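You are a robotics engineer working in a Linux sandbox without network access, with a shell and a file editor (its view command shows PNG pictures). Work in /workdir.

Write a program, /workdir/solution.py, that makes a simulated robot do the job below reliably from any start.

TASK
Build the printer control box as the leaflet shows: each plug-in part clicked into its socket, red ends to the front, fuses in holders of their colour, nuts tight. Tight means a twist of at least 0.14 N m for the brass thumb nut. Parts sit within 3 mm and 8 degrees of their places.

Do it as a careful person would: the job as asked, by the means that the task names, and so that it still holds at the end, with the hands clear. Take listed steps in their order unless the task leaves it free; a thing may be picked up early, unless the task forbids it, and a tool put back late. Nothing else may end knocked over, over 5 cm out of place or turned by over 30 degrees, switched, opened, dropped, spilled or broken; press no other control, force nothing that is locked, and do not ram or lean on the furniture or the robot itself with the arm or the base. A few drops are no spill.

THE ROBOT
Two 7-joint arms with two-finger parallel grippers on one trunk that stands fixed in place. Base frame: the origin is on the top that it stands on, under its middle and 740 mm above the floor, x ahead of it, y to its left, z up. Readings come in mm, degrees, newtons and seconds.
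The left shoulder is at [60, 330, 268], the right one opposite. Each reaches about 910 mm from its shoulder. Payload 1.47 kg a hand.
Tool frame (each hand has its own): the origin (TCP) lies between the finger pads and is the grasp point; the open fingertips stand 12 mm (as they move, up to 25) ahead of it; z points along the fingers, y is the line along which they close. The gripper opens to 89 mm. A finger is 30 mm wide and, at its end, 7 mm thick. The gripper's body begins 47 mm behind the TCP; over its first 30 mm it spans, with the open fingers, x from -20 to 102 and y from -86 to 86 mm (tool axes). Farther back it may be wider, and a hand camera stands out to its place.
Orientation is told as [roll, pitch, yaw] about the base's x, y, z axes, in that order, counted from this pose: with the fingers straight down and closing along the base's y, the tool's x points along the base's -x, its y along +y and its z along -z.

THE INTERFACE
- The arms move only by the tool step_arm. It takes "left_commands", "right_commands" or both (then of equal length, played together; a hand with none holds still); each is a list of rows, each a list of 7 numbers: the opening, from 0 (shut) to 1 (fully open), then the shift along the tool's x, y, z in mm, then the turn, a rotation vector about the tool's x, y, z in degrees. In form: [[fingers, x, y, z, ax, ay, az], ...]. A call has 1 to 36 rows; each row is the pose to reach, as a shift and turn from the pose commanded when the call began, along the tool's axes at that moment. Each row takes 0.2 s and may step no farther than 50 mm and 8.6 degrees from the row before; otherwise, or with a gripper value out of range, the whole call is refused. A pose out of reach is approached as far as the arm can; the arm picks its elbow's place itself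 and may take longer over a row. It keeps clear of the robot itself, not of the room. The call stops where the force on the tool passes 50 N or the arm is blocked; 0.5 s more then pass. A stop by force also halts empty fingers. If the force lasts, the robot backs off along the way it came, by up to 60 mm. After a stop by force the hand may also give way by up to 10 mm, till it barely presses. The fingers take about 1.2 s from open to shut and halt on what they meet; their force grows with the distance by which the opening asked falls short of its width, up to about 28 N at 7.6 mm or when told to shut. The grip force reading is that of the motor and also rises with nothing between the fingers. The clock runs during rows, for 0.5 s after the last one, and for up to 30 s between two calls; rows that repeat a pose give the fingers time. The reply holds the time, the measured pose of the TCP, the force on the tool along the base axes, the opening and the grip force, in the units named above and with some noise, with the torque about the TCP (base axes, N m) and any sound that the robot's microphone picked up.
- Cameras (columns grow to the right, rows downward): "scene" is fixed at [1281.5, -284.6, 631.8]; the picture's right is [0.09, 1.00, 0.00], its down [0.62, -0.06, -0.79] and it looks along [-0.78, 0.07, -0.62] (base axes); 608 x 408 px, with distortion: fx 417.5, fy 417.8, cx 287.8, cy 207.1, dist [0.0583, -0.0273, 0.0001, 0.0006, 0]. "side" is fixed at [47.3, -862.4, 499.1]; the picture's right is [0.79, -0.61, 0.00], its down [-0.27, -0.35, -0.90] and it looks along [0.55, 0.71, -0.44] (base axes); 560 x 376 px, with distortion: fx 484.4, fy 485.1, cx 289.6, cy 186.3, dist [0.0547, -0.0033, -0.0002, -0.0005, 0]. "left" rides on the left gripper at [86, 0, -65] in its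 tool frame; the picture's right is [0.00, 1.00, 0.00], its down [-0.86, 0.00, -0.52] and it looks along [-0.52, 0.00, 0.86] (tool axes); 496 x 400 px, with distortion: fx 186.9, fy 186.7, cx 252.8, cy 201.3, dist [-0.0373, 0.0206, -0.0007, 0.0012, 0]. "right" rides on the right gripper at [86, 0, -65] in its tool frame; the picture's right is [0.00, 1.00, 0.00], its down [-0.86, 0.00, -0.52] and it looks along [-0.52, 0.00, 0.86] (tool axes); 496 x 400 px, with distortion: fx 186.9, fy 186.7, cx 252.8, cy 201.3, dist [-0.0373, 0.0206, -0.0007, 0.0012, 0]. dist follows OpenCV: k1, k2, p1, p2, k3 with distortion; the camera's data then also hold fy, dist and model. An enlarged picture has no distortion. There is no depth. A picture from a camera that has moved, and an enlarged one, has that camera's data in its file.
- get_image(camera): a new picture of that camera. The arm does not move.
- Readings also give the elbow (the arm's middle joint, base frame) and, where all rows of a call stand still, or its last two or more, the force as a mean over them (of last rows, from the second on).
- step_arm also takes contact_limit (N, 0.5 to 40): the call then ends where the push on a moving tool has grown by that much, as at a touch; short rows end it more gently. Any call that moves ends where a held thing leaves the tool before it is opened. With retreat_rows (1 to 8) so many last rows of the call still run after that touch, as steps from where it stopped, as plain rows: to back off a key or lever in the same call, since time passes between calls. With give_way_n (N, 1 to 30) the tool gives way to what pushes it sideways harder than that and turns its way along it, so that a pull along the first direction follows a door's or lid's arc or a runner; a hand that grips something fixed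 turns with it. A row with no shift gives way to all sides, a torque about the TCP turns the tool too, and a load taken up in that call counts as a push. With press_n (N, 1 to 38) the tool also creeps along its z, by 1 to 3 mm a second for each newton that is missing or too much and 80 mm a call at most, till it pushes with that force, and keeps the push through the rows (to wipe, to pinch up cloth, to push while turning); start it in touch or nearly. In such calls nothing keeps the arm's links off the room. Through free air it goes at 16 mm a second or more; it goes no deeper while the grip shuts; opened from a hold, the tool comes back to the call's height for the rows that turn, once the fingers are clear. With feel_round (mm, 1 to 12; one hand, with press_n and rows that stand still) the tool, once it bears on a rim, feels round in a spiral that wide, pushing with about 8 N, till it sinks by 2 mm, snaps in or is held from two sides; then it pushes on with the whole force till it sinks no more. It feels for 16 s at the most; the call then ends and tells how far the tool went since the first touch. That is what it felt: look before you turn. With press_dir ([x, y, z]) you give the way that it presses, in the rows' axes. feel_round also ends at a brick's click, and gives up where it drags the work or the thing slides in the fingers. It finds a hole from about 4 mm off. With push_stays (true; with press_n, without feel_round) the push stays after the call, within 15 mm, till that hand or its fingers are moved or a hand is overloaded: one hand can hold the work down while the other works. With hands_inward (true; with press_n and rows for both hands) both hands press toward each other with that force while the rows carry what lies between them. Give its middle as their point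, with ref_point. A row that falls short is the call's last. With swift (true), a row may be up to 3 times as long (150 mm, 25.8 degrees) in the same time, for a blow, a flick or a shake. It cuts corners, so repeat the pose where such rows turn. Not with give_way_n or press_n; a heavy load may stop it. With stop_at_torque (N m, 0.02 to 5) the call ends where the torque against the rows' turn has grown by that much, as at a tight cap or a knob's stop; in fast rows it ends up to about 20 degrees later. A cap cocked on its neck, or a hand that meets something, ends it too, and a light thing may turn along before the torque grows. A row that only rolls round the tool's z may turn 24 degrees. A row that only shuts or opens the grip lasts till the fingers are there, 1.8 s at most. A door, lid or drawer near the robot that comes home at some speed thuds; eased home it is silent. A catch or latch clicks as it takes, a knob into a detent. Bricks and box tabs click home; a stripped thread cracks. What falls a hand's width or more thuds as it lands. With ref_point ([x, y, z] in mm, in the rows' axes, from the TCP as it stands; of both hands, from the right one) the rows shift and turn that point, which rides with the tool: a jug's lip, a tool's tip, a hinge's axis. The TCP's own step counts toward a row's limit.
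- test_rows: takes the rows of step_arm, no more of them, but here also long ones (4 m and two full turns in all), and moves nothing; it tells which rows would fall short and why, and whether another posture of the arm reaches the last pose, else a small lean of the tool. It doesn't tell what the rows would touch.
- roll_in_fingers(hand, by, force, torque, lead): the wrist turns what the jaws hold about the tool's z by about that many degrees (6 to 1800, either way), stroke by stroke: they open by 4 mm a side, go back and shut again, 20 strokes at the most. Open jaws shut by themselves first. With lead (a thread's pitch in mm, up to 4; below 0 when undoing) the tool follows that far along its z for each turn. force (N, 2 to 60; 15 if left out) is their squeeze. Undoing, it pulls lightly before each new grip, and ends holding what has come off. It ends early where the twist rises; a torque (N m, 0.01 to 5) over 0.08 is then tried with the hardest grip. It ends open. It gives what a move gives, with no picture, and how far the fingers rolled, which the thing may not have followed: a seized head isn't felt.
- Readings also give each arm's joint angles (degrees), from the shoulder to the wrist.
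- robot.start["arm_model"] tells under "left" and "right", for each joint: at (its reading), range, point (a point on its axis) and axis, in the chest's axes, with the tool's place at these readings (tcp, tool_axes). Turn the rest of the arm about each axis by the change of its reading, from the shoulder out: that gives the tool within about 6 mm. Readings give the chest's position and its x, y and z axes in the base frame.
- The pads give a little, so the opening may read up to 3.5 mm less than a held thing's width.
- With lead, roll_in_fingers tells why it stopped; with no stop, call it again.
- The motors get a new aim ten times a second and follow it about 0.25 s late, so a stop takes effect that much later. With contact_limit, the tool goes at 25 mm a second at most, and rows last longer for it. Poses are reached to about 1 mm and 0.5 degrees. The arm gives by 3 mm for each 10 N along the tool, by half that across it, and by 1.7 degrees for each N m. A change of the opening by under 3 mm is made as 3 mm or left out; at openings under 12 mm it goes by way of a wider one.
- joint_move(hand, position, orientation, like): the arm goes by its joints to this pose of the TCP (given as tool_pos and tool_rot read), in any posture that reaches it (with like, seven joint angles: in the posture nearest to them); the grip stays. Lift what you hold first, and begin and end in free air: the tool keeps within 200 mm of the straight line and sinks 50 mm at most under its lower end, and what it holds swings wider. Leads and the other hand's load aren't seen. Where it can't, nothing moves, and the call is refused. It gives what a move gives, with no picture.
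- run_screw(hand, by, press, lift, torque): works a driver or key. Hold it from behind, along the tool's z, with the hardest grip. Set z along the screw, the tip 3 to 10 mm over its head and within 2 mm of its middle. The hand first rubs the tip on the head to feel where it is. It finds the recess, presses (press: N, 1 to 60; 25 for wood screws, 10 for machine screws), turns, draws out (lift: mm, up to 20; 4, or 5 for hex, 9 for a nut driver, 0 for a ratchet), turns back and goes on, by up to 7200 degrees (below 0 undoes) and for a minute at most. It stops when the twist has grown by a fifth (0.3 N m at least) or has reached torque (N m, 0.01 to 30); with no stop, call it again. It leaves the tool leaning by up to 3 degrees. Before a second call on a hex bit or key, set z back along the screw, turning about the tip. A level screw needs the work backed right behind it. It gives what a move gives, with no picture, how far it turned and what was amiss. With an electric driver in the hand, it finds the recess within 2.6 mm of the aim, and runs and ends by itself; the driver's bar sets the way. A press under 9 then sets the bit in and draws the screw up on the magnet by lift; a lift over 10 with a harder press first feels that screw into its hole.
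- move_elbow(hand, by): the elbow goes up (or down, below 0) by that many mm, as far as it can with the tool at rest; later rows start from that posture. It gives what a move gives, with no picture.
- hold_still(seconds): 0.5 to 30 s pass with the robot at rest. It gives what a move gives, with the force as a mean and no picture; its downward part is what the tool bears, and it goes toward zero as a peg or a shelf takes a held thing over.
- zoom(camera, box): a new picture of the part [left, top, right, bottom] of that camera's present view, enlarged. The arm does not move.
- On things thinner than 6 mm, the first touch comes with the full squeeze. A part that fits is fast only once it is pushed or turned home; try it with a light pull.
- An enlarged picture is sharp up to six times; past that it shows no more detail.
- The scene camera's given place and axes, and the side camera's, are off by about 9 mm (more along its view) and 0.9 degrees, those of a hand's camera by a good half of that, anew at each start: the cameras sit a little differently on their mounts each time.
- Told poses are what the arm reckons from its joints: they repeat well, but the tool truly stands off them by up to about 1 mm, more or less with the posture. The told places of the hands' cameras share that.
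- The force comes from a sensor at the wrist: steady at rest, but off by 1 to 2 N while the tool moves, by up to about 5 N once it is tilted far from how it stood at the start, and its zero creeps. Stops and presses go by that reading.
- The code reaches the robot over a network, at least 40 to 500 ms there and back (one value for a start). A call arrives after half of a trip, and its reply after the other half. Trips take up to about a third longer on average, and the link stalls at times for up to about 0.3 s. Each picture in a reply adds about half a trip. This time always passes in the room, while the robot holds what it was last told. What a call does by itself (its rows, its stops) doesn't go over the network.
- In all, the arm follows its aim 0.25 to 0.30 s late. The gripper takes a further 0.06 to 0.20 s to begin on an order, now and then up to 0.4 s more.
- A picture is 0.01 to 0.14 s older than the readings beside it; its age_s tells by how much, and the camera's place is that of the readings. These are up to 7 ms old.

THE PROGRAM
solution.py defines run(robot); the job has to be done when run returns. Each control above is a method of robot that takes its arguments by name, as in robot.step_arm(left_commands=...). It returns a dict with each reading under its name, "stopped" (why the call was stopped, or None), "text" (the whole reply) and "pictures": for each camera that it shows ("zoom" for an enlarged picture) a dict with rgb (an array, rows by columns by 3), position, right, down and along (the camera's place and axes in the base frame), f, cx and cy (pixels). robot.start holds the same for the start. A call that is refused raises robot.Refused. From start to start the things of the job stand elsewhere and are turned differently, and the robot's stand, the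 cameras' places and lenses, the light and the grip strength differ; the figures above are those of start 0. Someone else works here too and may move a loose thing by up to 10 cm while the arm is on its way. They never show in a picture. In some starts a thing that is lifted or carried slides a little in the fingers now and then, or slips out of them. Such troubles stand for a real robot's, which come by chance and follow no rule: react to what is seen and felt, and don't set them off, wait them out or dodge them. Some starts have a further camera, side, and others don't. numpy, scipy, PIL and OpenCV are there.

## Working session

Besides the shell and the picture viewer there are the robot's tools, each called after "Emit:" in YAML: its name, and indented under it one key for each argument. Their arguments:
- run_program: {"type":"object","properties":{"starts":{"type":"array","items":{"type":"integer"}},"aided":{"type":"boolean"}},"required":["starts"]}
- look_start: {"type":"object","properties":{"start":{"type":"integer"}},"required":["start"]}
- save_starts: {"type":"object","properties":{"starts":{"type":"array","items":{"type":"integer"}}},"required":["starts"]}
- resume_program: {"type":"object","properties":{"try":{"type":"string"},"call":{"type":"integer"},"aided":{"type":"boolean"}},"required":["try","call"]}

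Start 0 reads:
time_s: 0.0
left_tool_pos: [462.6, -19.8, 277.8]
left_tool_rot: [0.0, 0.0, 0.0]
left_contact_force: [-0.2, -0.1, 0.1]
left_torque: [0.01, -0.02, 0.0]
left_grip_width: 88.8
left_grasp_force: 0.0
left_joint angles: [33.6, 11.0, 8.2, 95.4, -1.6, 73.8, -137.9]
left_elbow: [145.2, 265.0, 545.9]
right_tool_pos: [456.4, -394.8, 272.9]
right_tool_rot: [0.0, -0.1, 0.0]
right_contact_force: [-0.1, 0.1, 0.1]
right_torque: [-0.01, -0.02, 0.0]
right_grip_width: 88.8
right_grasp_force: 0.1
right_joint angles: [-61.2, -21.7, 45.2, 124.2, 16.0, 72.0, 156.9]
right_elbow: [57.0, -246.8, 554.0]
chest position: [-0.2, 0.0, 268.1]
chest axes: [[1.0, 0.0, 0.0], [0.0, 1.0, 0.0], [0.0, 0.0, 1.0]]
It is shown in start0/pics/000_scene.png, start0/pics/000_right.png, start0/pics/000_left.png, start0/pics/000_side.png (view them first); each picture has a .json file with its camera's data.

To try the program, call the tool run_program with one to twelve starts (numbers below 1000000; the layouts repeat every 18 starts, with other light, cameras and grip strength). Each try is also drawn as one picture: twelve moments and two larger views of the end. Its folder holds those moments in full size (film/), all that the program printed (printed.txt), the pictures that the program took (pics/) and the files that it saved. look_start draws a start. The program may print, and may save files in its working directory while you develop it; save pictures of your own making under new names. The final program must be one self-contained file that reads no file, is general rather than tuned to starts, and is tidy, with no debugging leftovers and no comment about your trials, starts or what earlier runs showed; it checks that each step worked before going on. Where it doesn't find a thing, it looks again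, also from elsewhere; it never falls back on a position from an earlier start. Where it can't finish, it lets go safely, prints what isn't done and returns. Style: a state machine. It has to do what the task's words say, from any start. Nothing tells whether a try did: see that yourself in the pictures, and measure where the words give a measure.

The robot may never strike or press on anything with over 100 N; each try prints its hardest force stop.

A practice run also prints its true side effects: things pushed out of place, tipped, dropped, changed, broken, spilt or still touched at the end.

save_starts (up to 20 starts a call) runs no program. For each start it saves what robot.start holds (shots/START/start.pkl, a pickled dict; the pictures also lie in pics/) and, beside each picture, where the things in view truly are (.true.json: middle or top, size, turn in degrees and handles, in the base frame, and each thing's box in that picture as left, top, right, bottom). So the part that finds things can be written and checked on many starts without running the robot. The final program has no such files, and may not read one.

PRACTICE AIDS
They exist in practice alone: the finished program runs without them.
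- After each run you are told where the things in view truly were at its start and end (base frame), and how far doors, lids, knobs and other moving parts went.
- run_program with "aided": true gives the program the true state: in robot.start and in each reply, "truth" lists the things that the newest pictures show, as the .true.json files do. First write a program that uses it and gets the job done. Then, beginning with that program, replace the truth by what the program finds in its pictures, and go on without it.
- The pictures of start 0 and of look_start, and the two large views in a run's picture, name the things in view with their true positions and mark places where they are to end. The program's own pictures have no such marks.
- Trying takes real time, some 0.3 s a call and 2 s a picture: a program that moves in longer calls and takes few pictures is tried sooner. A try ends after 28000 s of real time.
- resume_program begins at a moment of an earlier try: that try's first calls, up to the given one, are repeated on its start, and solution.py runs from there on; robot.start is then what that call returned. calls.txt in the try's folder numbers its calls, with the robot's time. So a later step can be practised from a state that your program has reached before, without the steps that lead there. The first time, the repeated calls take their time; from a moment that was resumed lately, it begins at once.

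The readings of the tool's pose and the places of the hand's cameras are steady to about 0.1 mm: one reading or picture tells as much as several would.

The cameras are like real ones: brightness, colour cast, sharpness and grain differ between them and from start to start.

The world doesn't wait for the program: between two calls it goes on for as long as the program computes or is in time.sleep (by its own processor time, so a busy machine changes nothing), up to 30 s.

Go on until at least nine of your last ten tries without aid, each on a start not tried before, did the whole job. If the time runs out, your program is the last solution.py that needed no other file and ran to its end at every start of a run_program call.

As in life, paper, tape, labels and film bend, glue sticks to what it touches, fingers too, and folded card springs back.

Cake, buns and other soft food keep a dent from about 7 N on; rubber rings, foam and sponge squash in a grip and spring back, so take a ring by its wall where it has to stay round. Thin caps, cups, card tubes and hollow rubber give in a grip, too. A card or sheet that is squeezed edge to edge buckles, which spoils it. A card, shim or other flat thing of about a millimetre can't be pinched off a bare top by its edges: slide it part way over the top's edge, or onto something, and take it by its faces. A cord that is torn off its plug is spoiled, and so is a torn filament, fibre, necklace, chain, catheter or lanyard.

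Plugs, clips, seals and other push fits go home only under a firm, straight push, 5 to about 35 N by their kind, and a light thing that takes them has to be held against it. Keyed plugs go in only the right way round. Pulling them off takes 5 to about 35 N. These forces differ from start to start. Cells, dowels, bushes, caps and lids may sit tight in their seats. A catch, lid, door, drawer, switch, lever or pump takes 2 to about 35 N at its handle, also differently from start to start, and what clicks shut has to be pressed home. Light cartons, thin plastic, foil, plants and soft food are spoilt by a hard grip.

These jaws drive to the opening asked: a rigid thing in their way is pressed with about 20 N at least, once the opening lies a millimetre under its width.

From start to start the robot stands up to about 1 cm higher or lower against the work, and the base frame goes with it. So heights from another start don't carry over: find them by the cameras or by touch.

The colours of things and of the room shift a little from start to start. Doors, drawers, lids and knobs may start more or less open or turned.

```bash
cd /workdir && ls -laR . | head -50 && cat start0/pics/*.json | head -100; nproc; free -g; python3 -c "import cv2, scipy, numpy; print(cv2.__version__, scipy.__version__, numpy.__version__)"
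```

```text
.:
total 16
drwxr-xr-x  4 agent agent 4096 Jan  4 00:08 .
drwxr-xr-x 22 root  root  4096 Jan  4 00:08 ..
drwxr-xr-x  2 agent agent 4096 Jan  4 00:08 pics
drwxr-xr-x  3 agent agent 4096 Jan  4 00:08 start0

./pics:
total 8
drwxr-xr-x 2 agent agent 4096 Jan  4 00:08 .
drwxr-xr-x 4 agent agent 4096 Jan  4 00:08 ..

./start0:
total 12
drwxr-xr-x 3 agent agent 4096 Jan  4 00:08 .
drwxr-xr-x 4 agent agent 4096 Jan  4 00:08 ..
drwxr-xr-x 2 agent agent 4096 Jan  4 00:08 pics

./start0/pics:
total 1356
drwxr-xr-x 2 agent agent   4096 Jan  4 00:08 .
drwxr-xr-x 3 agent agent   4096 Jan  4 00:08 ..
-rw-r--r-- 1 agent agent    270 Jan  1  1970 000_left.json
-rw-r--r-- 1 agent agent 317044 Jan  1  1970 000_left.png
-rw-r--r-- 1 agent agent    274 Jan  1  1970 000_right.json
-rw-r--r-- 1 agent agent 320442 Jan  1  1970 000_right.png
-rw-r--r-- 1 agent agent    273 Jan  1  1970 000_scene.json
-rw-r--r-- 1 agent agent 353194 Jan  1  1970 000_scene.png
-rw-r--r-- 1 agent agent    274 Jan  1  1970 000_side.json
-rw-r--r-- 1 agent agent 361922 Jan  1  1970 000_side.png
{"position": [377.2, -19.8, 341.9], "right": [-0.0013, 1.0, 0.0003], "down": [0.8559, 0.001, 0.5171], "along": [0.5171, 0.0009, -0.8559], "f": 186.9, "cx": 252.8, "cy": 201.3, "fy": 186.7, "dist": [-0.0373, 0.0206, -0.0007, 0.0012, 0], "model": "radial", "age_s": 0.035}{"position": [370.1, -394.6, 338.8], "right": [-0.0002, 1.0, -0.0003], "down": [0.8555, 0.0004, 0.5178], "along": [0.5178, -0.0002, -0.8555], "f": 186.9, "cx": 252.8, "cy": 201.3, "fy": 186.7, "dist": [-0.0373, 0.0206, -0.0007, 0.0012, 0], "model": "radial", "age_s": 0.025}{"position": [1281.5, -284.6, 631.8], "right": [0.0899, 0.996, 0.0], "down": [0.6162, -0.0556, -0.7856], "along": [-0.7825, 0.0706, -0.6187], "f": 417.5, "cx": 287.8, "cy": 207.1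, "fy": 417.8, "dist": [0.0583, -0.0273, 0.0001, 0.0006, 0], "model": "radial", "age_s": 0.089}{"position": [47.3, -862.4, 499.1], "right": [0.7905, -0.6125, 0.0], "down": [-0.269, -0.3471, -0.8984], "along": [0.5503, 0.7102, -0.4391], "f": 484.4, "cx": 289.6, "cy": 186.3, "fy": 485.1, "dist": [0.0547, -0.0033, -0.0002, -0.0005, 0], "model": "radial", "age_s": 0.126}2
               total        used        free      shared  buff/cache   available
Mem:               3           0           3           0           0           3
Swap:              0           0           0
4.12.0 1.16.1 2.3.5
```

View /workdir/start0/pics/000_scene.png

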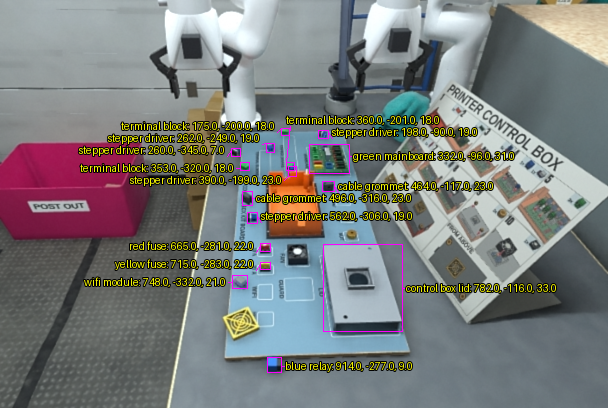

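View /workdir/start0/pics/000_right.png

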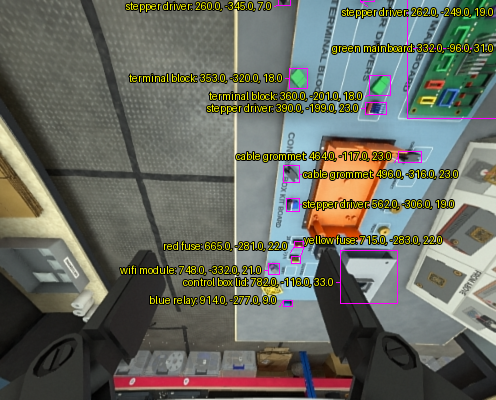

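View /workdir/start0/pics/000_left.png

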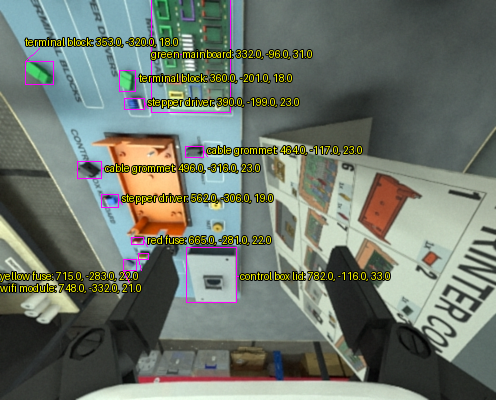

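View /workdir/start0/pics/000_side.png

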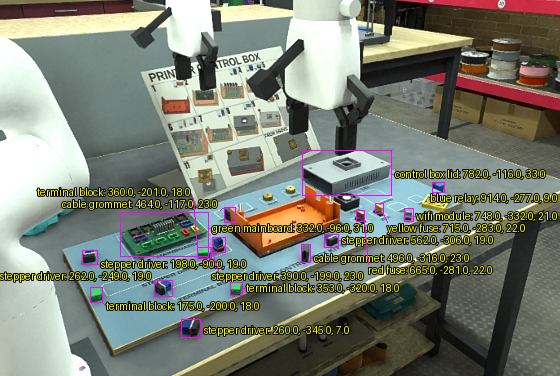

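Emit:
save_starts:
  starts: [0,1,2,3,4,5,6,7,8,9,10,11,12,13,14,15,16,17]

```text
shots/0: start.pkl, pics/000_scene.true.json, pics/000_right.true.json, pics/000_left.true.json, pics/000_side.true.json
shots/1: start.pkl, pics/000_scene.true.json, pics/000_right.true.json, pics/000_left.true.json, pics/000_side.true.json
shots/2: start.pkl, pics/000_scene.true.json, pics/000_right.true.json, pics/000_left.true.json, pics/000_side.true.json
shots/3: start.pkl, pics/000_scene.true.json, pics/000_right.true.json, pics/000_left.true.json, pics/000_side.true.json
shots/4: start.pkl, pics/000_scene.true.json, pics/000_right.true.json, pics/000_left.true.json, pics/000_side.true.json
shots/5: start.pkl, pics/000_scene.true.json, pics/000_right.true.json, pics/000_left.true.json, pics/000_side.true.json
shots/6: start.pkl, pics/000_scene.true.json, pics/000_right.true.json, pics/000_left.true.json, pics/000_side.true.json
shots/7: start.pkl, pics/000_scene.true.json, pics/000_right.true.json, pics/000_left.true.json, pics/000_side.true.json
shots/8: start.pkl, pics/000_scene.true.json, pics/000_right.true.json, pics/000_left.true.json, pics/000_side.true.json
shots/9: start.pkl, pics/000_scene.true.json, pics/000_right.true.json, pics/000_left.true.json, pics/000_side.true.json
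shots/10: start.pkl, pics/000_scene.true.json, pics/000_right.true.json, pics/000_left.true.json, pics/000_side.true.json
shots/11: start.pkl, pics/000_scene.true.json, pics/000_right.true.json, pics/000_left.true.json, pics/000_side.true.json
shots/12: start.pkl, pics/000_scene.true.json, pics/000_right.true.json, pics/000_left.true.json, pics/000_side.true.json
shots/13: start.pkl, pics/000_scene.true.json, pics/000_right.true.json, pics/000_left.true.json, pics/000_side.true.json
shots/14: start.pkl, pics/000_scene.true.json, pics/000_right.true.json, pics/000_left.true.json, pics/000_side.true.json
shots/15: start.pkl, pics/000_scene.true.json, pics/000_right.true.json, pics/000_left.true.json, pics/000_side.true.json
shots/16: start.pkl, pics/000_scene.true.json, pics/000_right.true.json, pics/000_left.true.json, pics/000_side.true.json
shots/17: start.pkl, pics/000_scene.true.json, pics/000_right.true.json, pics/000_left.true.json, pics/000_side.true.json
```

```bash
cd /workdir && ls -R shots | head -30; cat shots/0/pics/*scene*.true.json
```

```text
shots:
0
1
10
11
12
13
14
15
16
17
2
3
4
5
6
7
8
9

shots/0:
pics
start.pkl

shots/0/pics:
000_left.json
000_left.png
000_left.true.json
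000_right.json
000_right.png
{"time_s": 0.0, "things": [{"name": "green mainboard", "centre": [332.0, -96.0, 31.0], "size": [136.0, 92.0, 22.0], "yaw": -2.0, "tilt": 0, "foot_top_z": [20.0, 42.0], "box": [309, 144, 349, 173]}, {"name": "cable grommet", "centre": [464.0, -117.0, 23.0], "size": [12.0, 24.0, 22.0], "yaw": 2.0, "tilt": 0, "foot_top_z": [12.0, 34.0], "box": [322, 181, 334, 191]}, {"name": "cable grommet", "centre": [496.0, -316.0, 23.0], "size": [12.0, 24.0, 22.0], "yaw": 134.0, "tilt": 0, "foot_top_z": [12.0, 34.0], "box": [242, 191, 252, 205]}, {"name": "control box lid", "centre": [782.0, -116.0, 33.0], "size": [180.0, 110.0, 43.0], "yaw": -2.0, "tilt": 0, "foot_top_z": [12.0, 55.0], "box": [323, 244, 402, 331]}, {"name": "stepper driver", "centre": [198.0, -90.0, 19.0], "size": [15.0, 22.0, 22.0], "yaw": 69.0, "tilt": 95, "foot_top_z": [11.0, 28.0], "box": [318, 130, 328, 138]}, {"name": "stepper driver", "centre": [262.0, -249.0, 19.0], "size": [15.0, 22.0, 22.0], "yaw": 11.0, "tilt": 95, "foot_top_z": [11.0, 28.0], "box": [266, 143, 274, 152]}, {"name": "stepper driver", "centre": [260.0, -345.0, 7.0], "size": [15.0, 22.0, 22.0], "yaw": 137.0, "tilt": 95, "foot_top_z": [-1.0, 16.0], "box": [231, 148, 240, 156]}, {"name": "stepper driver", "centre": [562.0, -306.0, 19.0], "size": [15.0, 22.0, 22.0], "yaw": 90.0, "tilt": 95, "foot_top_z": [11.0, 28.0], "box": [247, 212, 257, 223]}, {"name": "stepper driver", "centre": [390.0, -199.0, 23.0], "size": [15.0, 22.0, 22.0], "yaw": -2.0, "tilt": 0, "foot_top_z": [12.0, 34.0], "box": [288, 166, 296, 176]}, {"name": "terminal block", "centre": [175.0, -200.0, 18.0], "size": [15.0, 12.0, 21.0], "yaw": -14.0, "tilt": 92, "foot_top_z": [11.0, 25.0], "box": [281, 128, 289, 135]}, {"name": "terminal block", "centre": [353.0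, -320.0, 18.0], "size": [15.0, 12.0, 21.0], "yaw": -44.0, "tilt": 92, "foot_top_z": [11.0, 25.0], "box": [240, 162, 249, 170]}, {"name": "terminal block", "centre": [360.0, -201.0, 18.0], "size": [15.0, 12.0, 21.0], "yaw": 61.0, "tilt": 92, "foot_top_z": [11.0, 25.0], "box": [286, 162, 294, 170]}, {"name": "red fuse", "centre": [665.0, -281.0, 22.0], "size": [5.0, 19.0, 20.0], "yaw": -2.0, "tilt": 0, "foot_top_z": [12.0, 32.0], "box": [260, 243, 270, 251]}, {"name": "yellow fuse", "centre": [715.0, -283.0, 22.0], "size": [5.0, 19.0, 20.0], "yaw": -2.0, "tilt": 0, "foot_top_z": [12.0, 32.0], "box": [260, 262, 270, 269]}, {"name": "wifi module", "centre": [748.0, -332.0, 21.0], "size": [25.0, 16.0, 18.0], "yaw": 45.0, "tilt": 0, "foot_top_z": [12.0, 29.0], "box": [232, 275, 247, 288]}, {"name": "blue relay", "centre": [914.0, -277.0, 9.0], "size": [19.0, 15.0, 22.0], "yaw": -97.0, "tilt": 90, "foot_top_z": [0.0, 19.0], "box": [267, 357, 281, 372]}]}
```

```bash
cd /workdir && python3 -c "
import pickle
d=pickle.load(open('shots/0/start.pkl','rb'))
for k,v in d.items():
    if k=='pictures':
        for c,p in v.items(): print(c,{a:(b if a!='rgb' else b.shape) for a,b in p.items()})
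    else: print(k,v)
"
python3 -c "
from PIL import Image
W=Image.new('RGB',(608*3,408*3))
for i in range(9):
    W.paste(Image.open(f'shots/{i}/pics/000_scene.png'),((i%3)*608,(i//3)*408))
W.save('pics/m1.png')
W=Image.new('RGB',(608*3,408*3))
for i in range(9):
    W.paste(Image.open(f'shots/{i+9}/pics/000_scene.png'),((i%3)*608,(i//3)*408))
W.save('pics/m2.png')
"
```

```text
stopped None
text time_s: 0.0
left_tool_pos: [462.6, -19.8, 277.8]
left_tool_rot: [0.0, 0.0, 0.0]
left_contact_force: [-0.2, -0.1, 0.1]
left_torque: [0.01, -0.02, 0.0]
left_grip_width: 88.8
left_grasp_force: 0.0
left_joint angles: [33.6, 11.0, 8.2, 95.4, -1.6, 73.8, -137.9]
left_elbow: [145.2, 265.0, 545.9]
right_tool_pos: [456.4, -394.8, 272.9]
right_tool_rot: [0.0, -0.1, 0.0]
right_contact_force: [-0.1, 0.1, 0.1]
right_torque: [-0.01, -0.02, 0.0]
right_grip_width: 88.8
right_grasp_force: 0.1
right_joint angles: [-61.2, -21.7, 45.2, 124.2, 16.0, 72.0, 156.9]
right_elbow: [57.0, -246.8, 554.0]
chest position: [-0.2, 0.0, 268.1]
chest axes: [[1.0, 0.0, 0.0], [0.0, 1.0, 0.0], [0.0, 0.0, 1.0]]
time_s 0.0
left_tool_pos [462.6, -19.8, 277.8]
left_tool_rot [0.0, 0.0, 0.0]
left_contact_force [-0.2, -0.1, 0.1]
left_torque [0.01, -0.02, 0.0]
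left_grip_width 88.8
left_grasp_force 0.0
left_joint angles [33.6, 11.0, 8.2, 95.4, -1.6, 73.8, -137.9]
left_elbow [145.2, 265.0, 545.9]
right_tool_pos [456.4, -394.8, 272.9]
right_tool_rot [0.0, -0.1, 0.0]
right_contact_force [-0.1, 0.1, 0.1]
right_torque [-0.01, -0.02, 0.0]
right_grip_width 88.8
right_grasp_force 0.1
right_joint angles [-61.2, -21.7, 45.2, 124.2, 16.0, 72.0, 156.9]
right_elbow [57.0, -246.8, 554.0]
chest position [-0.2, 0.0, 268.1]
chest axes [[1.0, 0.0, 0.0], [0.0, 1.0, 0.0], [0.0, 0.0, 1.0]]
scene {'position': array([1281.5, -284.6,  631.8]), 'right': array([0.0899, 0.996 , 0.    ]), 'down': array([ 0.6162, -0.0556, -0.7856]), 'along': array([-0.7825,  0.0706, -0.6187]), 'f': 417.5, 'cx': 287.8, 'cy': 207.1, 'fy': 417.8, 'dist': array([ 0.0583, -0.0273,  0.0001,  0.0006,  0.    ]), 'model': 'radial', 'age_s': 0.089, 'rgb': (408, 608, 3)}
right {'position': array([ 370.1, -394.6,  338.8]), 'right': array([-2.e-04,  1.e+00, -3.e-04]), 'down': array([8.555e-01, 4.000e-04, 5.178e-01]), 'along': array([ 5.178e-01, -2.000e-04, -8.555e-01]), 'f': 186.9, 'cx': 252.8, 'cy': 201.3, 'fy': 186.7, 'dist': array([-0.0373,  0.0206, -0.0007,  0.0012,  0.    ]), 'model': 'radial', 'age_s': 0.025, 'rgb': (400, 496, 3)}
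left {'position': array([377.2, -19.8, 341.9]), 'right': array([-1.3e-03,  1.0e+00,  3.0e-04]), 'down': array([0.8559, 0.001 , 0.5171]), 'along': array([ 0.5171,  0.0009, -0.8559]), 'f': 186.9, 'cx': 252.8, 'cy': 201.3, 'fy': 186.7, 'dist': array([-0.0373,  0.0206, -0.0007,  0.0012,  0.    ]), 'model': 'radial', 'age_s': 0.035, 'rgb': (400, 496, 3)}
side {'position': array([  47.3, -862.4,  499.1]), 'right': array([ 0.7905, -0.6125,  0.    ]), 'down': array([-0.269 , -0.3471, -0.8984]), 'along': array([ 0.5503,  0.7102, -0.4391]), 'f': 484.4, 'cx': 289.6, 'cy': 186.3, 'fy': 485.1, 'dist': array([ 0.0547, -0.0033, -0.0002, -0.0005,  0.    ]), 'model': 'radial', 'age_s': 0.126, 'rgb': (376, 560, 3)}
arm_model {'left': {'at': [33.6, 10.95, 8.21, 95.39, -1.63, 73.76, -137.86], 'range': [[-175.0, 175.0], [-116.0, 118.0], [-175.0, 175.0], [-3.0, 181.0], [-175.0, 175.0], [-95.0, 178.0], [-175.0, 175.0]], 'point': [[60.0, 330.0, 0.0], [60.0, 330.0, 0.0], [106.4, 299.2, 287.7], [144.7, 264.7, 277.8], [406.2, 31.2, 256.5], [406.2, 31.2, 256.5], [462.6, -19.7, 159.5]], 'axis': [[0.0, 0.0, -1.0], [0.5534, 0.8329, 0.0], [-0.1583, 0.1052, -0.9818], [0.6646, 0.7467, -0.0271], [-0.7122, 0.644, 0.2794], [0.6708, 0.7417, 0.0002], [-0.0004, 0.0, 1.0]], 'slides': [False, False, False, False, False, False, False], 'tcp': [462.6, -19.7, 9.7], 'tool_axes': [[-1.0, -0.0002, -0.0004], [-0.0002, 1.0, 0.0], [0.0004, 0.0, -1.0]]}, 'right': {'at': [-61.18, -21.66, 45.17, 124.22, 15.97, 72.02, 156.89], 'range': [[-175.0, 175.0], [-116.0, 118.0], [-175.0, 175.0], [-3.0, 181.0], [-175.0, 175.0], [-95.0, 178.0], [-175.0, 175.0]], 'point': [[60.0, -330.0, 0.0], [60.0, -330.0, 0.0], [7.9, -235.2, 272.3], [57.1, -247.4, 286.0], [386.2, -364.9, 251.6], [386.2, -364.9, 251.6], [456.2, -394.8, 154.7]], 'axis':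 [[0.0, 0.0, 1.0], [0.8761, 0.4821, 0.0], [-0.178, 0.3234, 0.9294], [0.3, 0.9173, -0.2618], [0.875, -0.3739, -0.3075], [0.3929, 0.9196, 0.0], [0.0011, -0.0004, -1.0]], 'slides': [False, False, False, False, False, False, False], 'tcp': [456.4, -394.9, 4.9], 'tool_axes': [[-1.0, 0.0006, -0.0011], [0.0006, 1.0, -0.0004], [0.0011, -0.0004, -1.0]]}}
```

View /workdir/pics/m1.png

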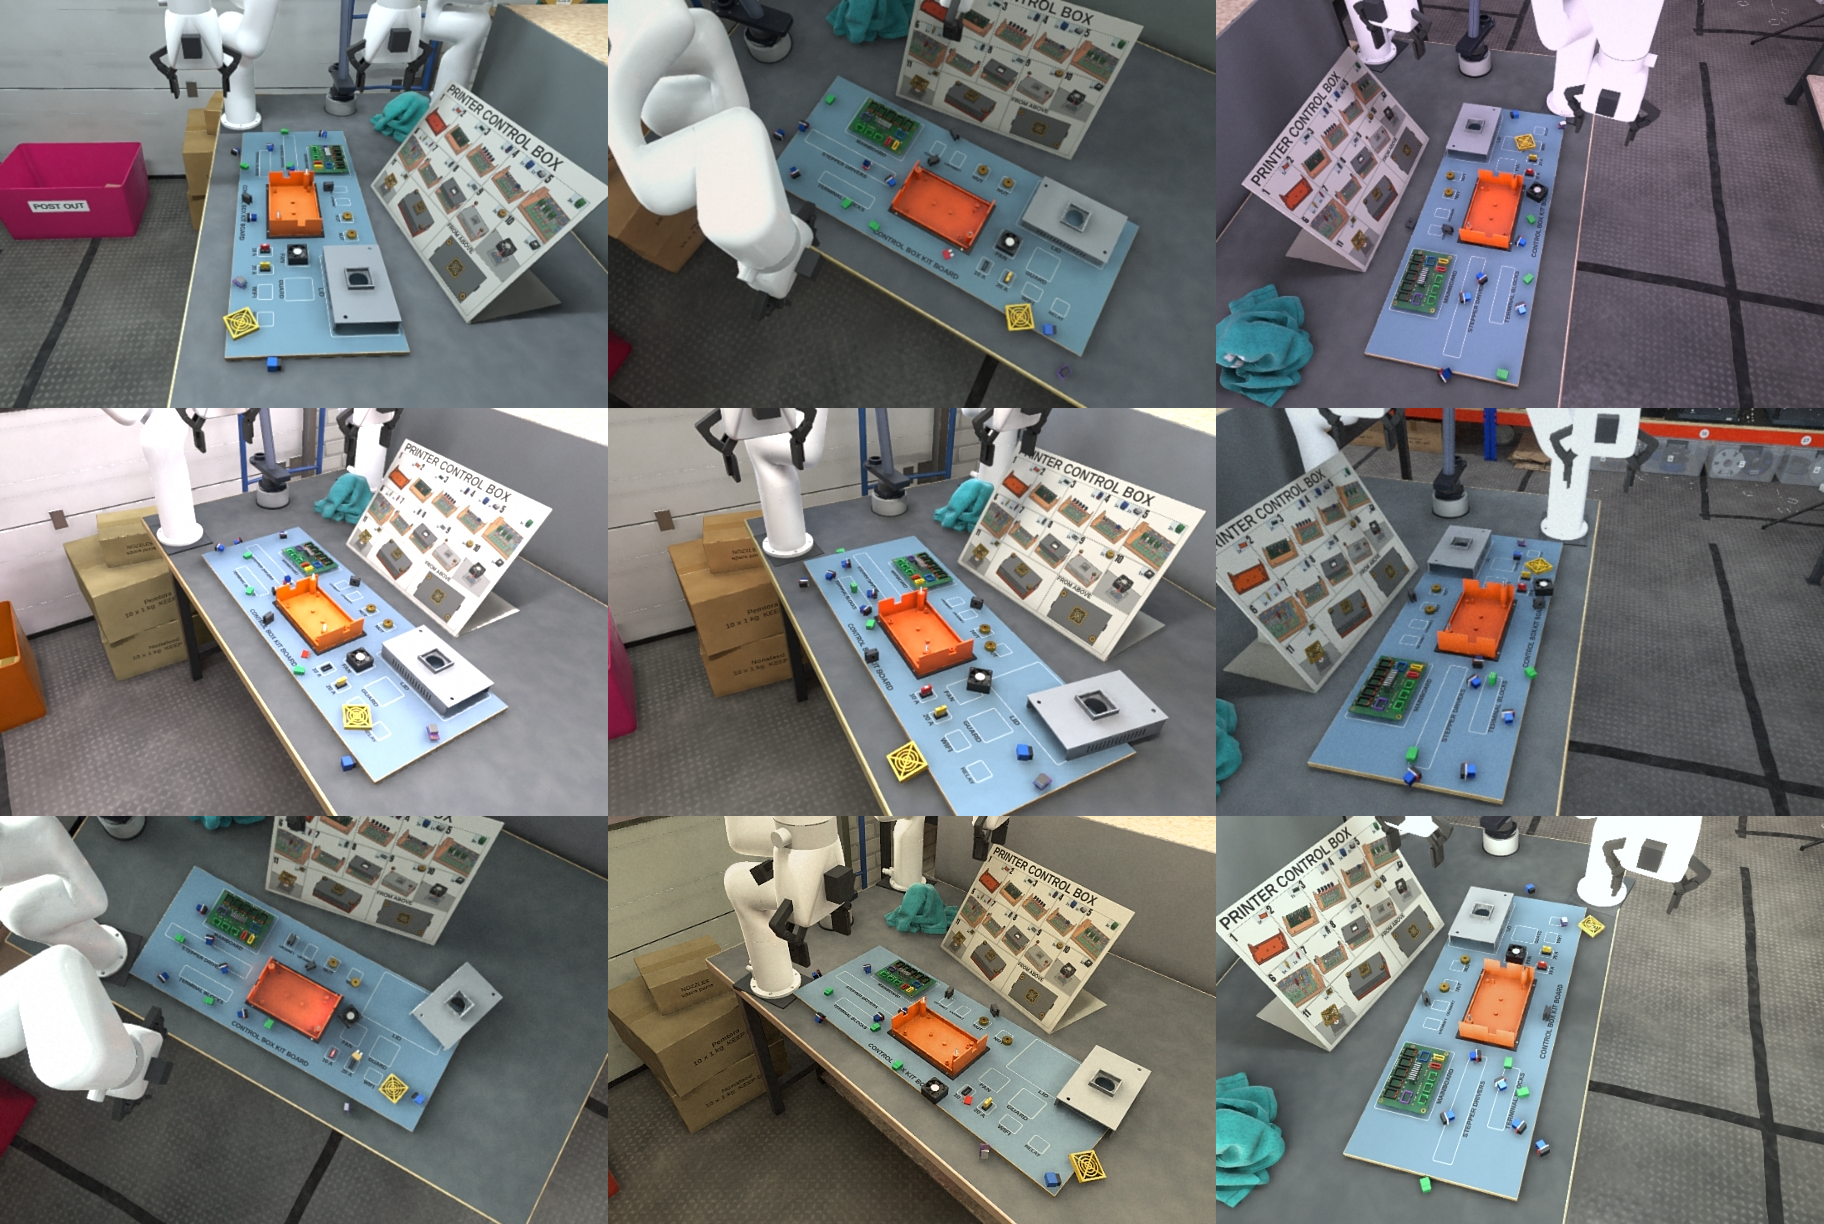

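View /workdir/pics/m2.png

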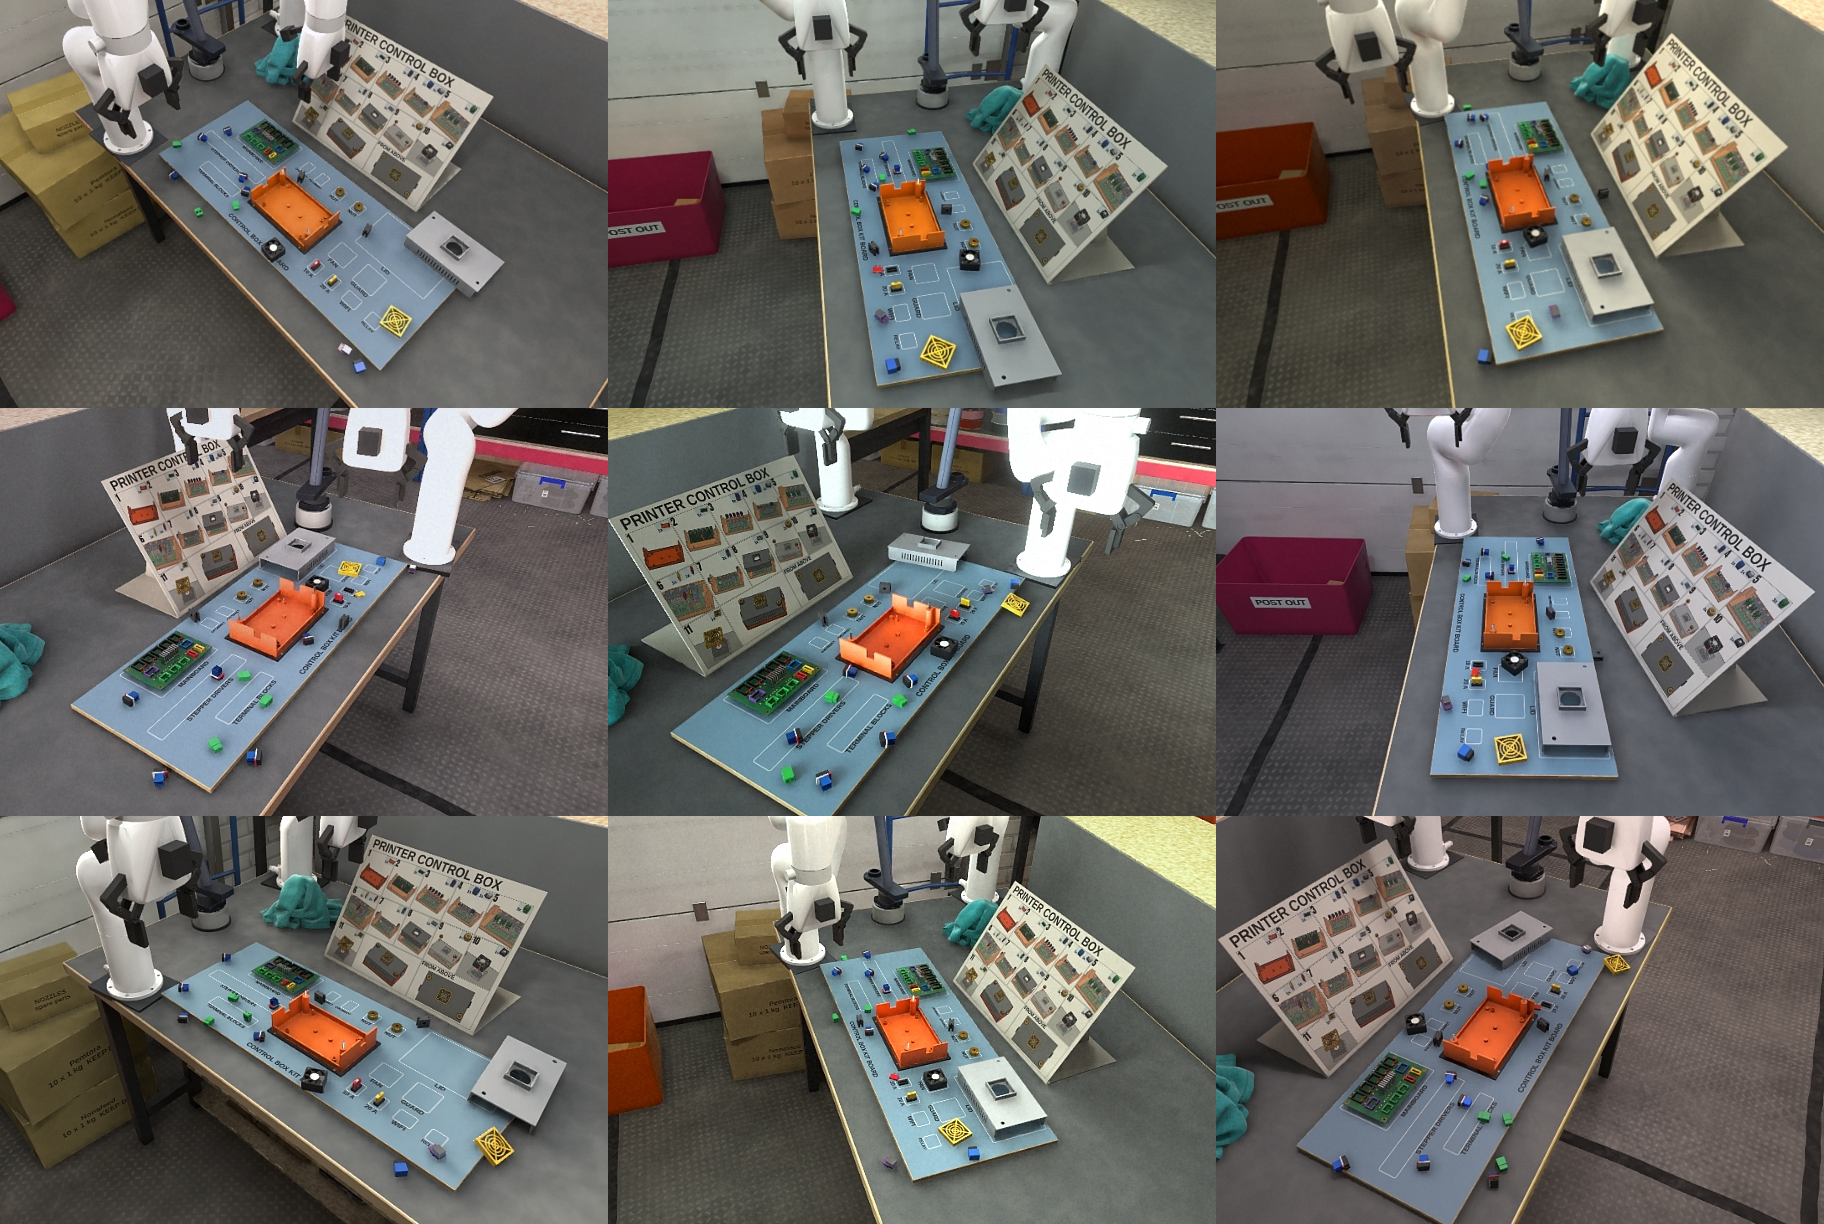

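```bash
cd /workdir && python3 -c "
import json,glob
for i in range(18):
    seen={}
    for f in glob.glob(f'shots/{i}/pics/*.true.json'):
        for t in json.load(open(f))['things']:
            seen[(t['name'],tuple(t['centre']))]=t
    print('---',i)
    print('; '.join(f\"{k[0].split()[-1] if 'fuse' not in k[0] else k[0].split()[0]} {[int(x) for x in k[1]]} y{int(t['yaw'])} t{t['tilt']}\" for k,t in sorted(seen.items())))
    ks=set()
    for t in seen.values(): ks|=set(t)
print(ks)
"
python3 -c "
import pickle
for i in range(18):
    d=pickle.load(open(f'shots/{i}/start.pkl','rb'))
    print(i,d['left_tool_pos'],d['left_tool_rot'],d['right_tool_pos'],d['right_tool_rot'],d['chest position'],{c:(p['rgb'].shape[:2],p['f']) for c,p in d['pictures'].items()})
"
```

```text
--- 0
relay [914, -277, 9] y-97 t90; grommet [464, -117, 23] y2 t0; grommet [496, -316, 23] y134 t0; lid [782, -116, 33] y-2 t0; mainboard [332, -96, 31] y-2 t0; red [665, -281, 22] y-2 t0; driver [198, -90, 19] y69 t95; driver [260, -345, 7] y137 t95; driver [262, -249, 19] y11 t95; driver [390, -199, 23] y-2 t0; driver [562, -306, 19] y90 t95; block [175, -200, 18] y-14 t92; block [353, -320, 18] y-44 t92; block [360, -201, 18] y61 t92; module [748, -332, 21] y45 t0; yellow [715, -283, 22] y-2 t0
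--- 1
relay [808, -411, 19] y-71 t90; grommet [478, -157, 23] y-45 t0; grommet [500, -79, 23] y46 t0; lid [790, -185, 33] y-9 t0; mainboard [346, -116, 31] y-9 t0; red [577, -340, 15] y42 t90; driver [129, -215, 7] y81 t95; driver [176, -181, 19] y-94 t95; driver [206, -291, 19] y141 t95; driver [346, -217, 23] y-9 t0; driver [408, -234, 19] y-31 t95; block [204, -96, 18] y-16 t92; block [339, -316, 18] y163 t92; block [414, -340, 18] y-105 t92; module [856, -474, 9] y56 t180; yellow [705, -344, 22] y-9 t0
--- 2
relay [183, 209, 16] y-142 t90; grommet [606, 214, 19] y3 t0; grommet [614, 120, 2] y-8 t90; lid [295, 138, 30] y-169 t0; mainboard [737, 224, 27] y-169 t0; red [371, 326, 18] y-169 t0; driver [570, 380, 16] y86 t95; driver [687, 336, 16] y-117 t95; driver [717, 438, 16] y42 t95; driver [739, 323, 16] y126 t95; driver [888, 353, 10] y16 t66; block [504, 380, 14] y144 t92; block [649, 428, 14] y68 t92; block [848, 452, 14] y-174 t92; module [177, 346, 17] y123 t0; yellow [322, 316, 18] y-169 t0
--- 3
relay [886, -338, 5] y73 t90; grommet [504, -46, 18] y130 t0; grommet [521, -291, 18] y18 t0; lid [810, -87, 29] y0 t0; mainboard [360, -85, 26] y0 t0; red [649, -271, 10] y46 t90; driver [184, -207, 5] y173 t106; driver [199, -268, 15] y47 t95; driver [226, -89, 15] y165 t95; driver [421, -186, 18] y0 t0; driver [440, -226, 15] y75 t95; block [270, -220, 13] y-163 t92; block [408, -282, 13] y-137 t92; block [682, -308, 13] y-44 t92; module [914, -186, 16] y153 t0; yellow [749, -257, 17] y0 t0
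--- 4
relay [850, -243, 18] y-35 t90; grommet [518, -80, 22] y123 t0; grommet [552, -347, 22] y175 t0; lid [850, -104, 32] y-101 t0; mainboard [349, -110, 30] y-5 t0; red [675, -306, 21] y-5 t0; driver [239, -251, 18] y-110 t95; driver [245, -361, 6] y156 t95; driver [265, -303, 18] y-54 t95; driver [376, -254, 18] y-122 t95; driver [420, -293, 18] y-154 t95; block [164, -232, 5] y163 t92; block [341, -280, 21] y-5 t0; block [466, -304, 17] y49 t92; module [900, -255, 20] y-80 t0; yellow [725, -310, 21] y-5 t0
--- 5
relay [249, 226, 17] y-90 t90; grommet [435, 298, 20] y-156 t0; grommet [453, 25, 20] y126 t0; lid [263, 91, 31] y177 t0; mainboard [713, 66, 28] y177 t0; red [383, 254, 19] y177 t0; driver [629, 204, 17] y-177 t95; driver [678, 207, 17] y53 t95; driver [745, 278, 17] y16 t95; driver [856, 234, 17] y101 t95; driver [878, 156, 16] y-31 t95; block [639, 303, 15] y-51 t92; block [669, 239, 20] y177 t0; block [841, 145, 15] y90 t92; module [185, 230, 18] y-99 t0; yellow [333, 257, 19] y177 t0
--- 6
relay [856, -437, 16] y65 t90; grommet [483, -174, 20] y-12 t0; grommet [543, -221, 20] y-49 t0; lid [879, -217, 30] y59 t8; mainboard [352, -162, 28] y-12 t0; red [650, -399, 19] y-12 t0; driver [226, -346, 16] y59 t95; driver [258, -165, 16] y174 t95; driver [300, -230, 16] y-84 t95; driver [353, -284, 16] y-55 t95; driver [428, -374, 16] y-152 t95; block [233, -248, 15] y-98 t92; block [344, -367, 15] y91 t92; block [493, -377, 15] y-11 t92; module [718, -505, 5] y99 t100; yellow [705, -385, 12] y68 t90
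--- 7
relay [833, -492, 16] y-56 t90; grommet [465, -149, 19] y178 t0; grommet [586, -151, 19] y-133 t0; lid [854, -263, 30] y-99 t0; mainboard [340, -152, 27] y-13 t0; red [640, -416, 11] y-170 t90; driver [129, -250, 6] y143 t106; driver [236, -170, 16] y-42 t95; driver [244, -380, 9] y-104 t134; driver [365, -313, 16] y-108 t95; driver [405, -266, 16] y78 t95; block [207, -299, 14] y178 t92; block [378, -345, 14] y163 t92; block [480, -416, 14] y170 t92; module [714, -498, 8] y-65 t61; yellow [679, -408, 18] y-13 t0
--- 8
relay [147, 167, 7] y145 t90; grommet [514, 382, 22] y-78 t0; grommet [599, 143, 22] y-41 t0; lid [328, 125, 33] y-167 t0; mainboard [765, 229, 31] y-167 t0; red [395, 316, 22] y-167 t0; driver [673, 305, 19] y-57 t95; driver [703, 377, 19] y57 t95; driver [763, 444, 19] y-100 t95; driver [775, 494, 7] y-123 t95; driver [806, 326, 19] y144 t95; block [656, 367, 18] y112 t92; block [700, 420, 18] y-136 t92; block [919, 355, 6] y-43 t92; module [236, 299, 20] y36 t0; yellow [347, 305, 22] y-167 t0
--- 9
relay [873, -396, 7] y60 t90; grommet [496, -132, 22] y21 t0; grommet [708, -148, 22] y13 t0; lid [878, -68, 27] y-5 t6; mainboard [353, -97, 31] y-4 t0; red [679, -293, 22] y-4 t0; driver [217, -207, 19] y15 t95; driver [250, -147, 19] y-16 t95; driver [251, -336, 7] y2 t95; driver [390, -230, 19] y-68 t95; driver [427, -255, 19] y113 t95; block [187, -268, 18] y-44 t92; block [381, -368, 6] y-111 t90; block [439, -301, 18] y-124 t92; module [835, -390, 8] y8 t0; yellow [729, -297, 22] y-4 t0
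--- 10
relay [916, -282, 15] y5 t90; grommet [554, -96, 18] y170 t0; grommet [649, -279, 18] y117 t0; lid [898, -83, 29] y-179 t0; mainboard [364, -83, 26] y1 t0; red [699, -278, 10] y171 t90; driver [253, -267, 15] y153 t95; driver [315, -206, 15] y33 t95; driver [360, -263, 15] y46 t95; driver [381, -183, 18] y1 t0; driver [437, -250, 15] y132 t95; block [202, -110, 13] y-167 t92; block [406, -225, 13] y-93 t92; block [521, -304, 13] y147 t92; module [819, -287, 16] y-143 t0; yellow [756, -249, 17] y1 t0
--- 11
relay [831, -483, 5] y-35 t90; grommet [485, -180, 21] y-117 t0; grommet [585, -85, 10] y171 t90; lid [778, -215, 31] y-12 t0; mainboard [338, -122, 29] y-12 t0; red [635, -359, 20] y-12 t0; driver [186, -258, 17] y67 t95; driver [200, -224, 17] y98 t95; driver [282, -329, 17] y-120 t95; driver [395, -287, 17] y-91 t95; driver [498, -348, 17] y-48 t95; block [122, -245, 5] y80 t90; block [407, -347, 16] y19 t92; block [447, -329, 16] y72 t92; module [809, -339, 18] y-12 t0; yellow [684, -369, 20] y-12 t0
--- 12
relay [163, 234, 10] y86 t90; grommet [435, 225, 13] y82 t0; grommet [531, -64, 13] y-29 t0; lid [220, 41, 24] y170 t0; mainboard [663, -38, 21] y170 t0; red [358, 189, 12] y170 t0; driver [511, 176, 10] y-137 t95; driver [664, 64, 13] y170 t0; driver [770, -41, 10] y169 t95; driver [791, 197, -2] y-70 t95; driver [873, 85, -2] y28 t95; block [649, 108, 9] y-145 t92; block [689, 169, 9] y-100 t92; block [801, 137, 9] y-34 t92; module [153, 308, -1] y2 t0; yellow [313, 222, 5] y-132 t90
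--- 13
relay [205, 321, 13] y-63 t90; grommet [389, 96, 16] y-153 t0; grommet [557, 66, 16] y-31 t0; lid [186, 82, 21] y-77 t6; mainboard [739, 124, 24] y-177 t0; red [389, 273, 15] y-177 t0; driver [603, 310, 13] y155 t95; driver [645, 210, 13] y108 t95; driver [731, 354, 13] y137 t95; driver [809, 238, 13] y-32 t95; driver [840, 328, 13] y63 t95; block [653, 323, 11] y-11 t92; block [711, 227, 11] y19 t92; block [862, 279, 11] y151 t92; module [261, 284, 14] y-37 t0; yellow [339, 270, 15] y-177 t0
--- 14
relay [831, -330, 16] y-38 t90; grommet [497, -125, 20] y105 t0; grommet [620, -49, 3] y91 t90; lid [760, -141, 30] y-6 t0; mainboard [312, -92, 28] y-6 t0; red [654, -302, 12] y77 t90; driver [183, -94, 16] y18 t95; driver [222, -254, 16] y84 t95; driver [271, -306, 16] y154 t95; driver [317, -193, 20] y-6 t0; driver [335, -251, 16] y-101 t95; block [254, -201, 15] y132 t92; block [341, -310, 15] y-122 t92; block [392, -233, 15] y-83 t92; module [727, -361, 18] y-166 t0; yellow [681, -304, 19] y-6 t0
--- 15
relay [785, -439, 2] y39 t90; grommet [452, -150, 18] y-103 t0; grommet [672, -103, 18] y-48 t0; lid [879, -168, 22] y-92 t6; mainboard [334, -116, 26] y-8 t0; red [647, -333, 17] y-8 t0; driver [173, -138, 14] y41 t95; driver [175, -288, 14] y37 t95; driver [239, -359, 2] y118 t95; driver [381, -224, 18] y-8 t0; driver [419, -326, 14] y-152 t95; block [292, -254, 13] y-83 t92; block [301, -346, 12] y-177 t90; block [362, -292, 17] y-8 t0; module [822, -387, 15] y-24 t0; yellow [696, -340, 17] y-8 t0
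--- 16
relay [876, -386, 17] y63 t90; grommet [429, -364, 21] y71 t0; grommet [559, -188, 21] y-131 t0; lid [799, -253, 31] y-15 t0; mainboard [364, -137, 29] y-15 t0; red [624, -393, 13] y123 t90; driver [182, -191, 17] y1 t95; driver [212, -306, 17] y-75 t95; driver [264, -235, 17] y-78 t95; driver [354, -238, 21] y-15 t0; driver [470, -363, 17] y161 t95; block [150, -247, 4] y-106 t92; block [371, -399, 5] y163 t90; block [394, -320, 16] y54 t92; module [801, -524, 7] y23 t0; yellow [697, -402, 20] y-15 t0
--- 17
relay [253, 310, 17] y160 t90; grommet [444, 358, 21] y171 t0; grommet [605, 214, 21] y114 t0; lid [253, 135, 31] y173 t0; mainboard [747, 220, 29] y-170 t0; red [398, 311, 12] y-156 t90; driver [661, 298, 17] y29 t95; driver [686, 355, 17] y108 t95; driver [767, 484, 7] y134 t106; driver [818, 380, 17] y-137 t95; driver [900, 278, 17] y-23 t95; block [670, 438, 16] y-39 t92; block [690, 401, 16] y-155 t92; block [738, 478, 4] y-32 t92; module [165, 294, 18] y71 t0; yellow [333, 316, 20] y-170 t0
{'size', 'name', 'centre', 'yaw', 'foot_top_z', 'box', 'tilt'}
0 [462.6, -19.8, 277.8] [0.0, 0.0, 0.0] [456.4, -394.8, 272.9] [0.0, -0.1, 0.0] [-0.2, 0.0, 268.1] {'scene': ((408, 608), 417.5), 'right': ((400, 496), 186.9), 'left': ((400, 496), 186.9), 'side': ((376, 560), 484.4)}
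1 [461.8, -27.0, 336.2] [0.1, 0.1, 0.0] [376.5, -518.0, 294.4] [-0.2, 0.0, -0.1] [-0.1, 0.3, 268.2] {'scene': ((408, 608), 497.3), 'right': ((400, 496), 186.9), 'left': ((400, 496), 186.9), 'side': ((376, 560), 506.7)}
2 [417.4, 485.9, 256.4] [0.0, 0.1, -0.1] [390.6, 28.2, 310.6] [-0.1, 0.1, -0.1] [-0.0, 0.0, 268.1] {'scene': ((408, 608), 421.2), 'right': ((400, 496), 186.9), 'left': ((400, 496), 186.9), 'side': ((376, 560), 366.3)}
3 [390.6, 36.3, 292.2] [0.0, -0.1, -0.1] [360.0, -290.9, 350.5] [0.0, 0.0, 0.0] [0.1, -0.1, 268.1] {'scene': ((408, 608), 447.9), 'right': ((400, 496), 186.9), 'left': ((400, 496), 186.9), 'side': ((376, 560), 437.2)}
4 [462.2, -5.3, 307.3] [0.1, 0.1, -0.1] [422.2, -447.0, 355.0] [-0.1, 0.1, 0.0] [-0.1, -0.1, 268.2] {'scene': ((408, 608), 488.3), 'right': ((400, 496), 186.9), 'left': ((400, 496), 186.9), 'side': ((376, 560), 423.2)}
5 [458.3, 382.3, 308.0] [0.0, 0.0, 0.0] [388.5, -51.3, 323.3] [0.1, -0.1, 0.0] [0.2, 0.0, 267.9] {'scene': ((408, 608), 494.2), 'right': ((400, 496), 186.9), 'left': ((400, 496), 186.9), 'side': ((376, 560), 441.1)}
6 [462.5, -23.9, 317.6] [0.1, 0.0, 0.0] [360.9, -529.4, 311.3] [0.0, 0.0, -0.1] [-0.1, -0.0, 267.9] {'scene': ((408, 608), 453.5), 'right': ((400, 496), 186.9), 'left': ((400, 496), 186.9), 'side': ((376, 560), 417.4)}
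7 [462.2, -10.5, 330.1] [0.0, 0.0, 0.0] [414.2, -523.2, 357.3] [0.0, 0.0, -0.1] [0.1, 0.1, 268.0] {'scene': ((408, 608), 454.0), 'right': ((400, 496), 186.9), 'left': ((400, 496), 186.9), 'side': ((376, 560), 506.7)}
8 [393.1, 485.2, 270.1] [-0.1, 0.1, -0.1] [458.0, 62.7, 260.5] [0.0, 0.0, 0.1] [0.1, 0.1, 267.8] {'scene': ((408, 608), 475.6), 'right': ((400, 496), 186.9), 'left': ((400, 496), 186.9), 'side': ((376, 560), 418.0)}
9 [460.4, -44.7, 232.1] [0.0, 0.0, 0.0] [358.8, -395.6, 320.5] [0.0, 0.0, 0.0] [0.1, 0.0, 268.0] {'scene': ((408, 608), 443.6), 'right': ((400, 496), 186.9), 'left': ((400, 496), 186.9), 'side': ((376, 560), 438.2)}
10 [462.6, 8.1, 354.2] [0.0, 0.0, 0.1] [406.2, -332.7, 307.2] [-0.1, 0.0, 0.1] [0.1, -0.0, 268.1] {'scene': ((408, 608), 445.4), 'right': ((400, 496), 186.9), 'left': ((400, 496), 186.9), 'side': ((376, 560), 429.3)}
11 [463.1, -20.5, 278.4] [0.0, -0.1, 0.0] [389.9, -508.7, 279.7] [0.0, 0.0, -0.1] [-0.1, 0.0, 267.8] {'scene': ((408, 608), 420.8), 'right': ((400, 496), 186.9), 'left': ((400, 496), 186.9), 'side': ((376, 560), 415.7)}
12 [395.0, 240.7, 272.6] [0.0, 0.0, 0.0] [384.5, -72.9, 283.0] [0.0, 0.0, 0.0] [-0.1, -0.0, 268.1] {'scene': ((408, 608), 493.8), 'right': ((400, 496), 186.9), 'left': ((400, 496), 186.9), 'side': ((376, 560), 476.0)}
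13 [417.8, 485.9, 262.4] [0.0, 0.0, 0.0] [462.2, -17.6, 309.5] [0.0, 0.0, 0.0] [0.1, 0.1, 268.1] {'scene': ((408, 608), 500.2), 'right': ((400, 496), 186.9), 'left': ((400, 496), 186.9), 'side': ((376, 560), 472.3)}
14 [462.2, -32.5, 299.3] [0.1, 0.0, 0.1] [338.6, -360.7, 354.5] [0.1, -0.1, 0.0] [0.1, -0.0, 268.2] {'scene': ((408, 608), 432.2), 'right': ((400, 496), 186.9), 'left': ((400, 496), 186.9), 'side': ((376, 560), 392.6)}
15 [454.5, -85.7, 295.7] [-0.2, 0.0, 0.0] [408.8, -503.2, 349.1] [0.0, 0.0, 0.1] [0.0, -0.2, 268.0] {'scene': ((408, 608), 529.3), 'right': ((400, 496), 186.9), 'left': ((400, 496), 186.9), 'side': ((376, 560), 406.1)}
16 [390.0, -39.6, 307.7] [0.0, 0.0, 0.0] [412.5, -450.8, 250.9] [0.0, 0.1, 0.1] [0.1, -0.0, 267.8] {'scene': ((408, 608), 563.9), 'right': ((400, 496), 186.9), 'left': ((400, 496), 186.9), 'side': ((376, 560), 452.2)}
17 [410.1, 424.2, 342.9] [0.0, 0.0, 0.0] [461.7, -20.5, 302.3] [0.0, 0.0, 0.0] [0.0, -0.1, 267.9] {'scene': ((408, 608), 498.6), 'right': ((400, 496), 186.9), 'left': ((400, 496), 186.9), 'side': ((376, 560), 365.8)}
```

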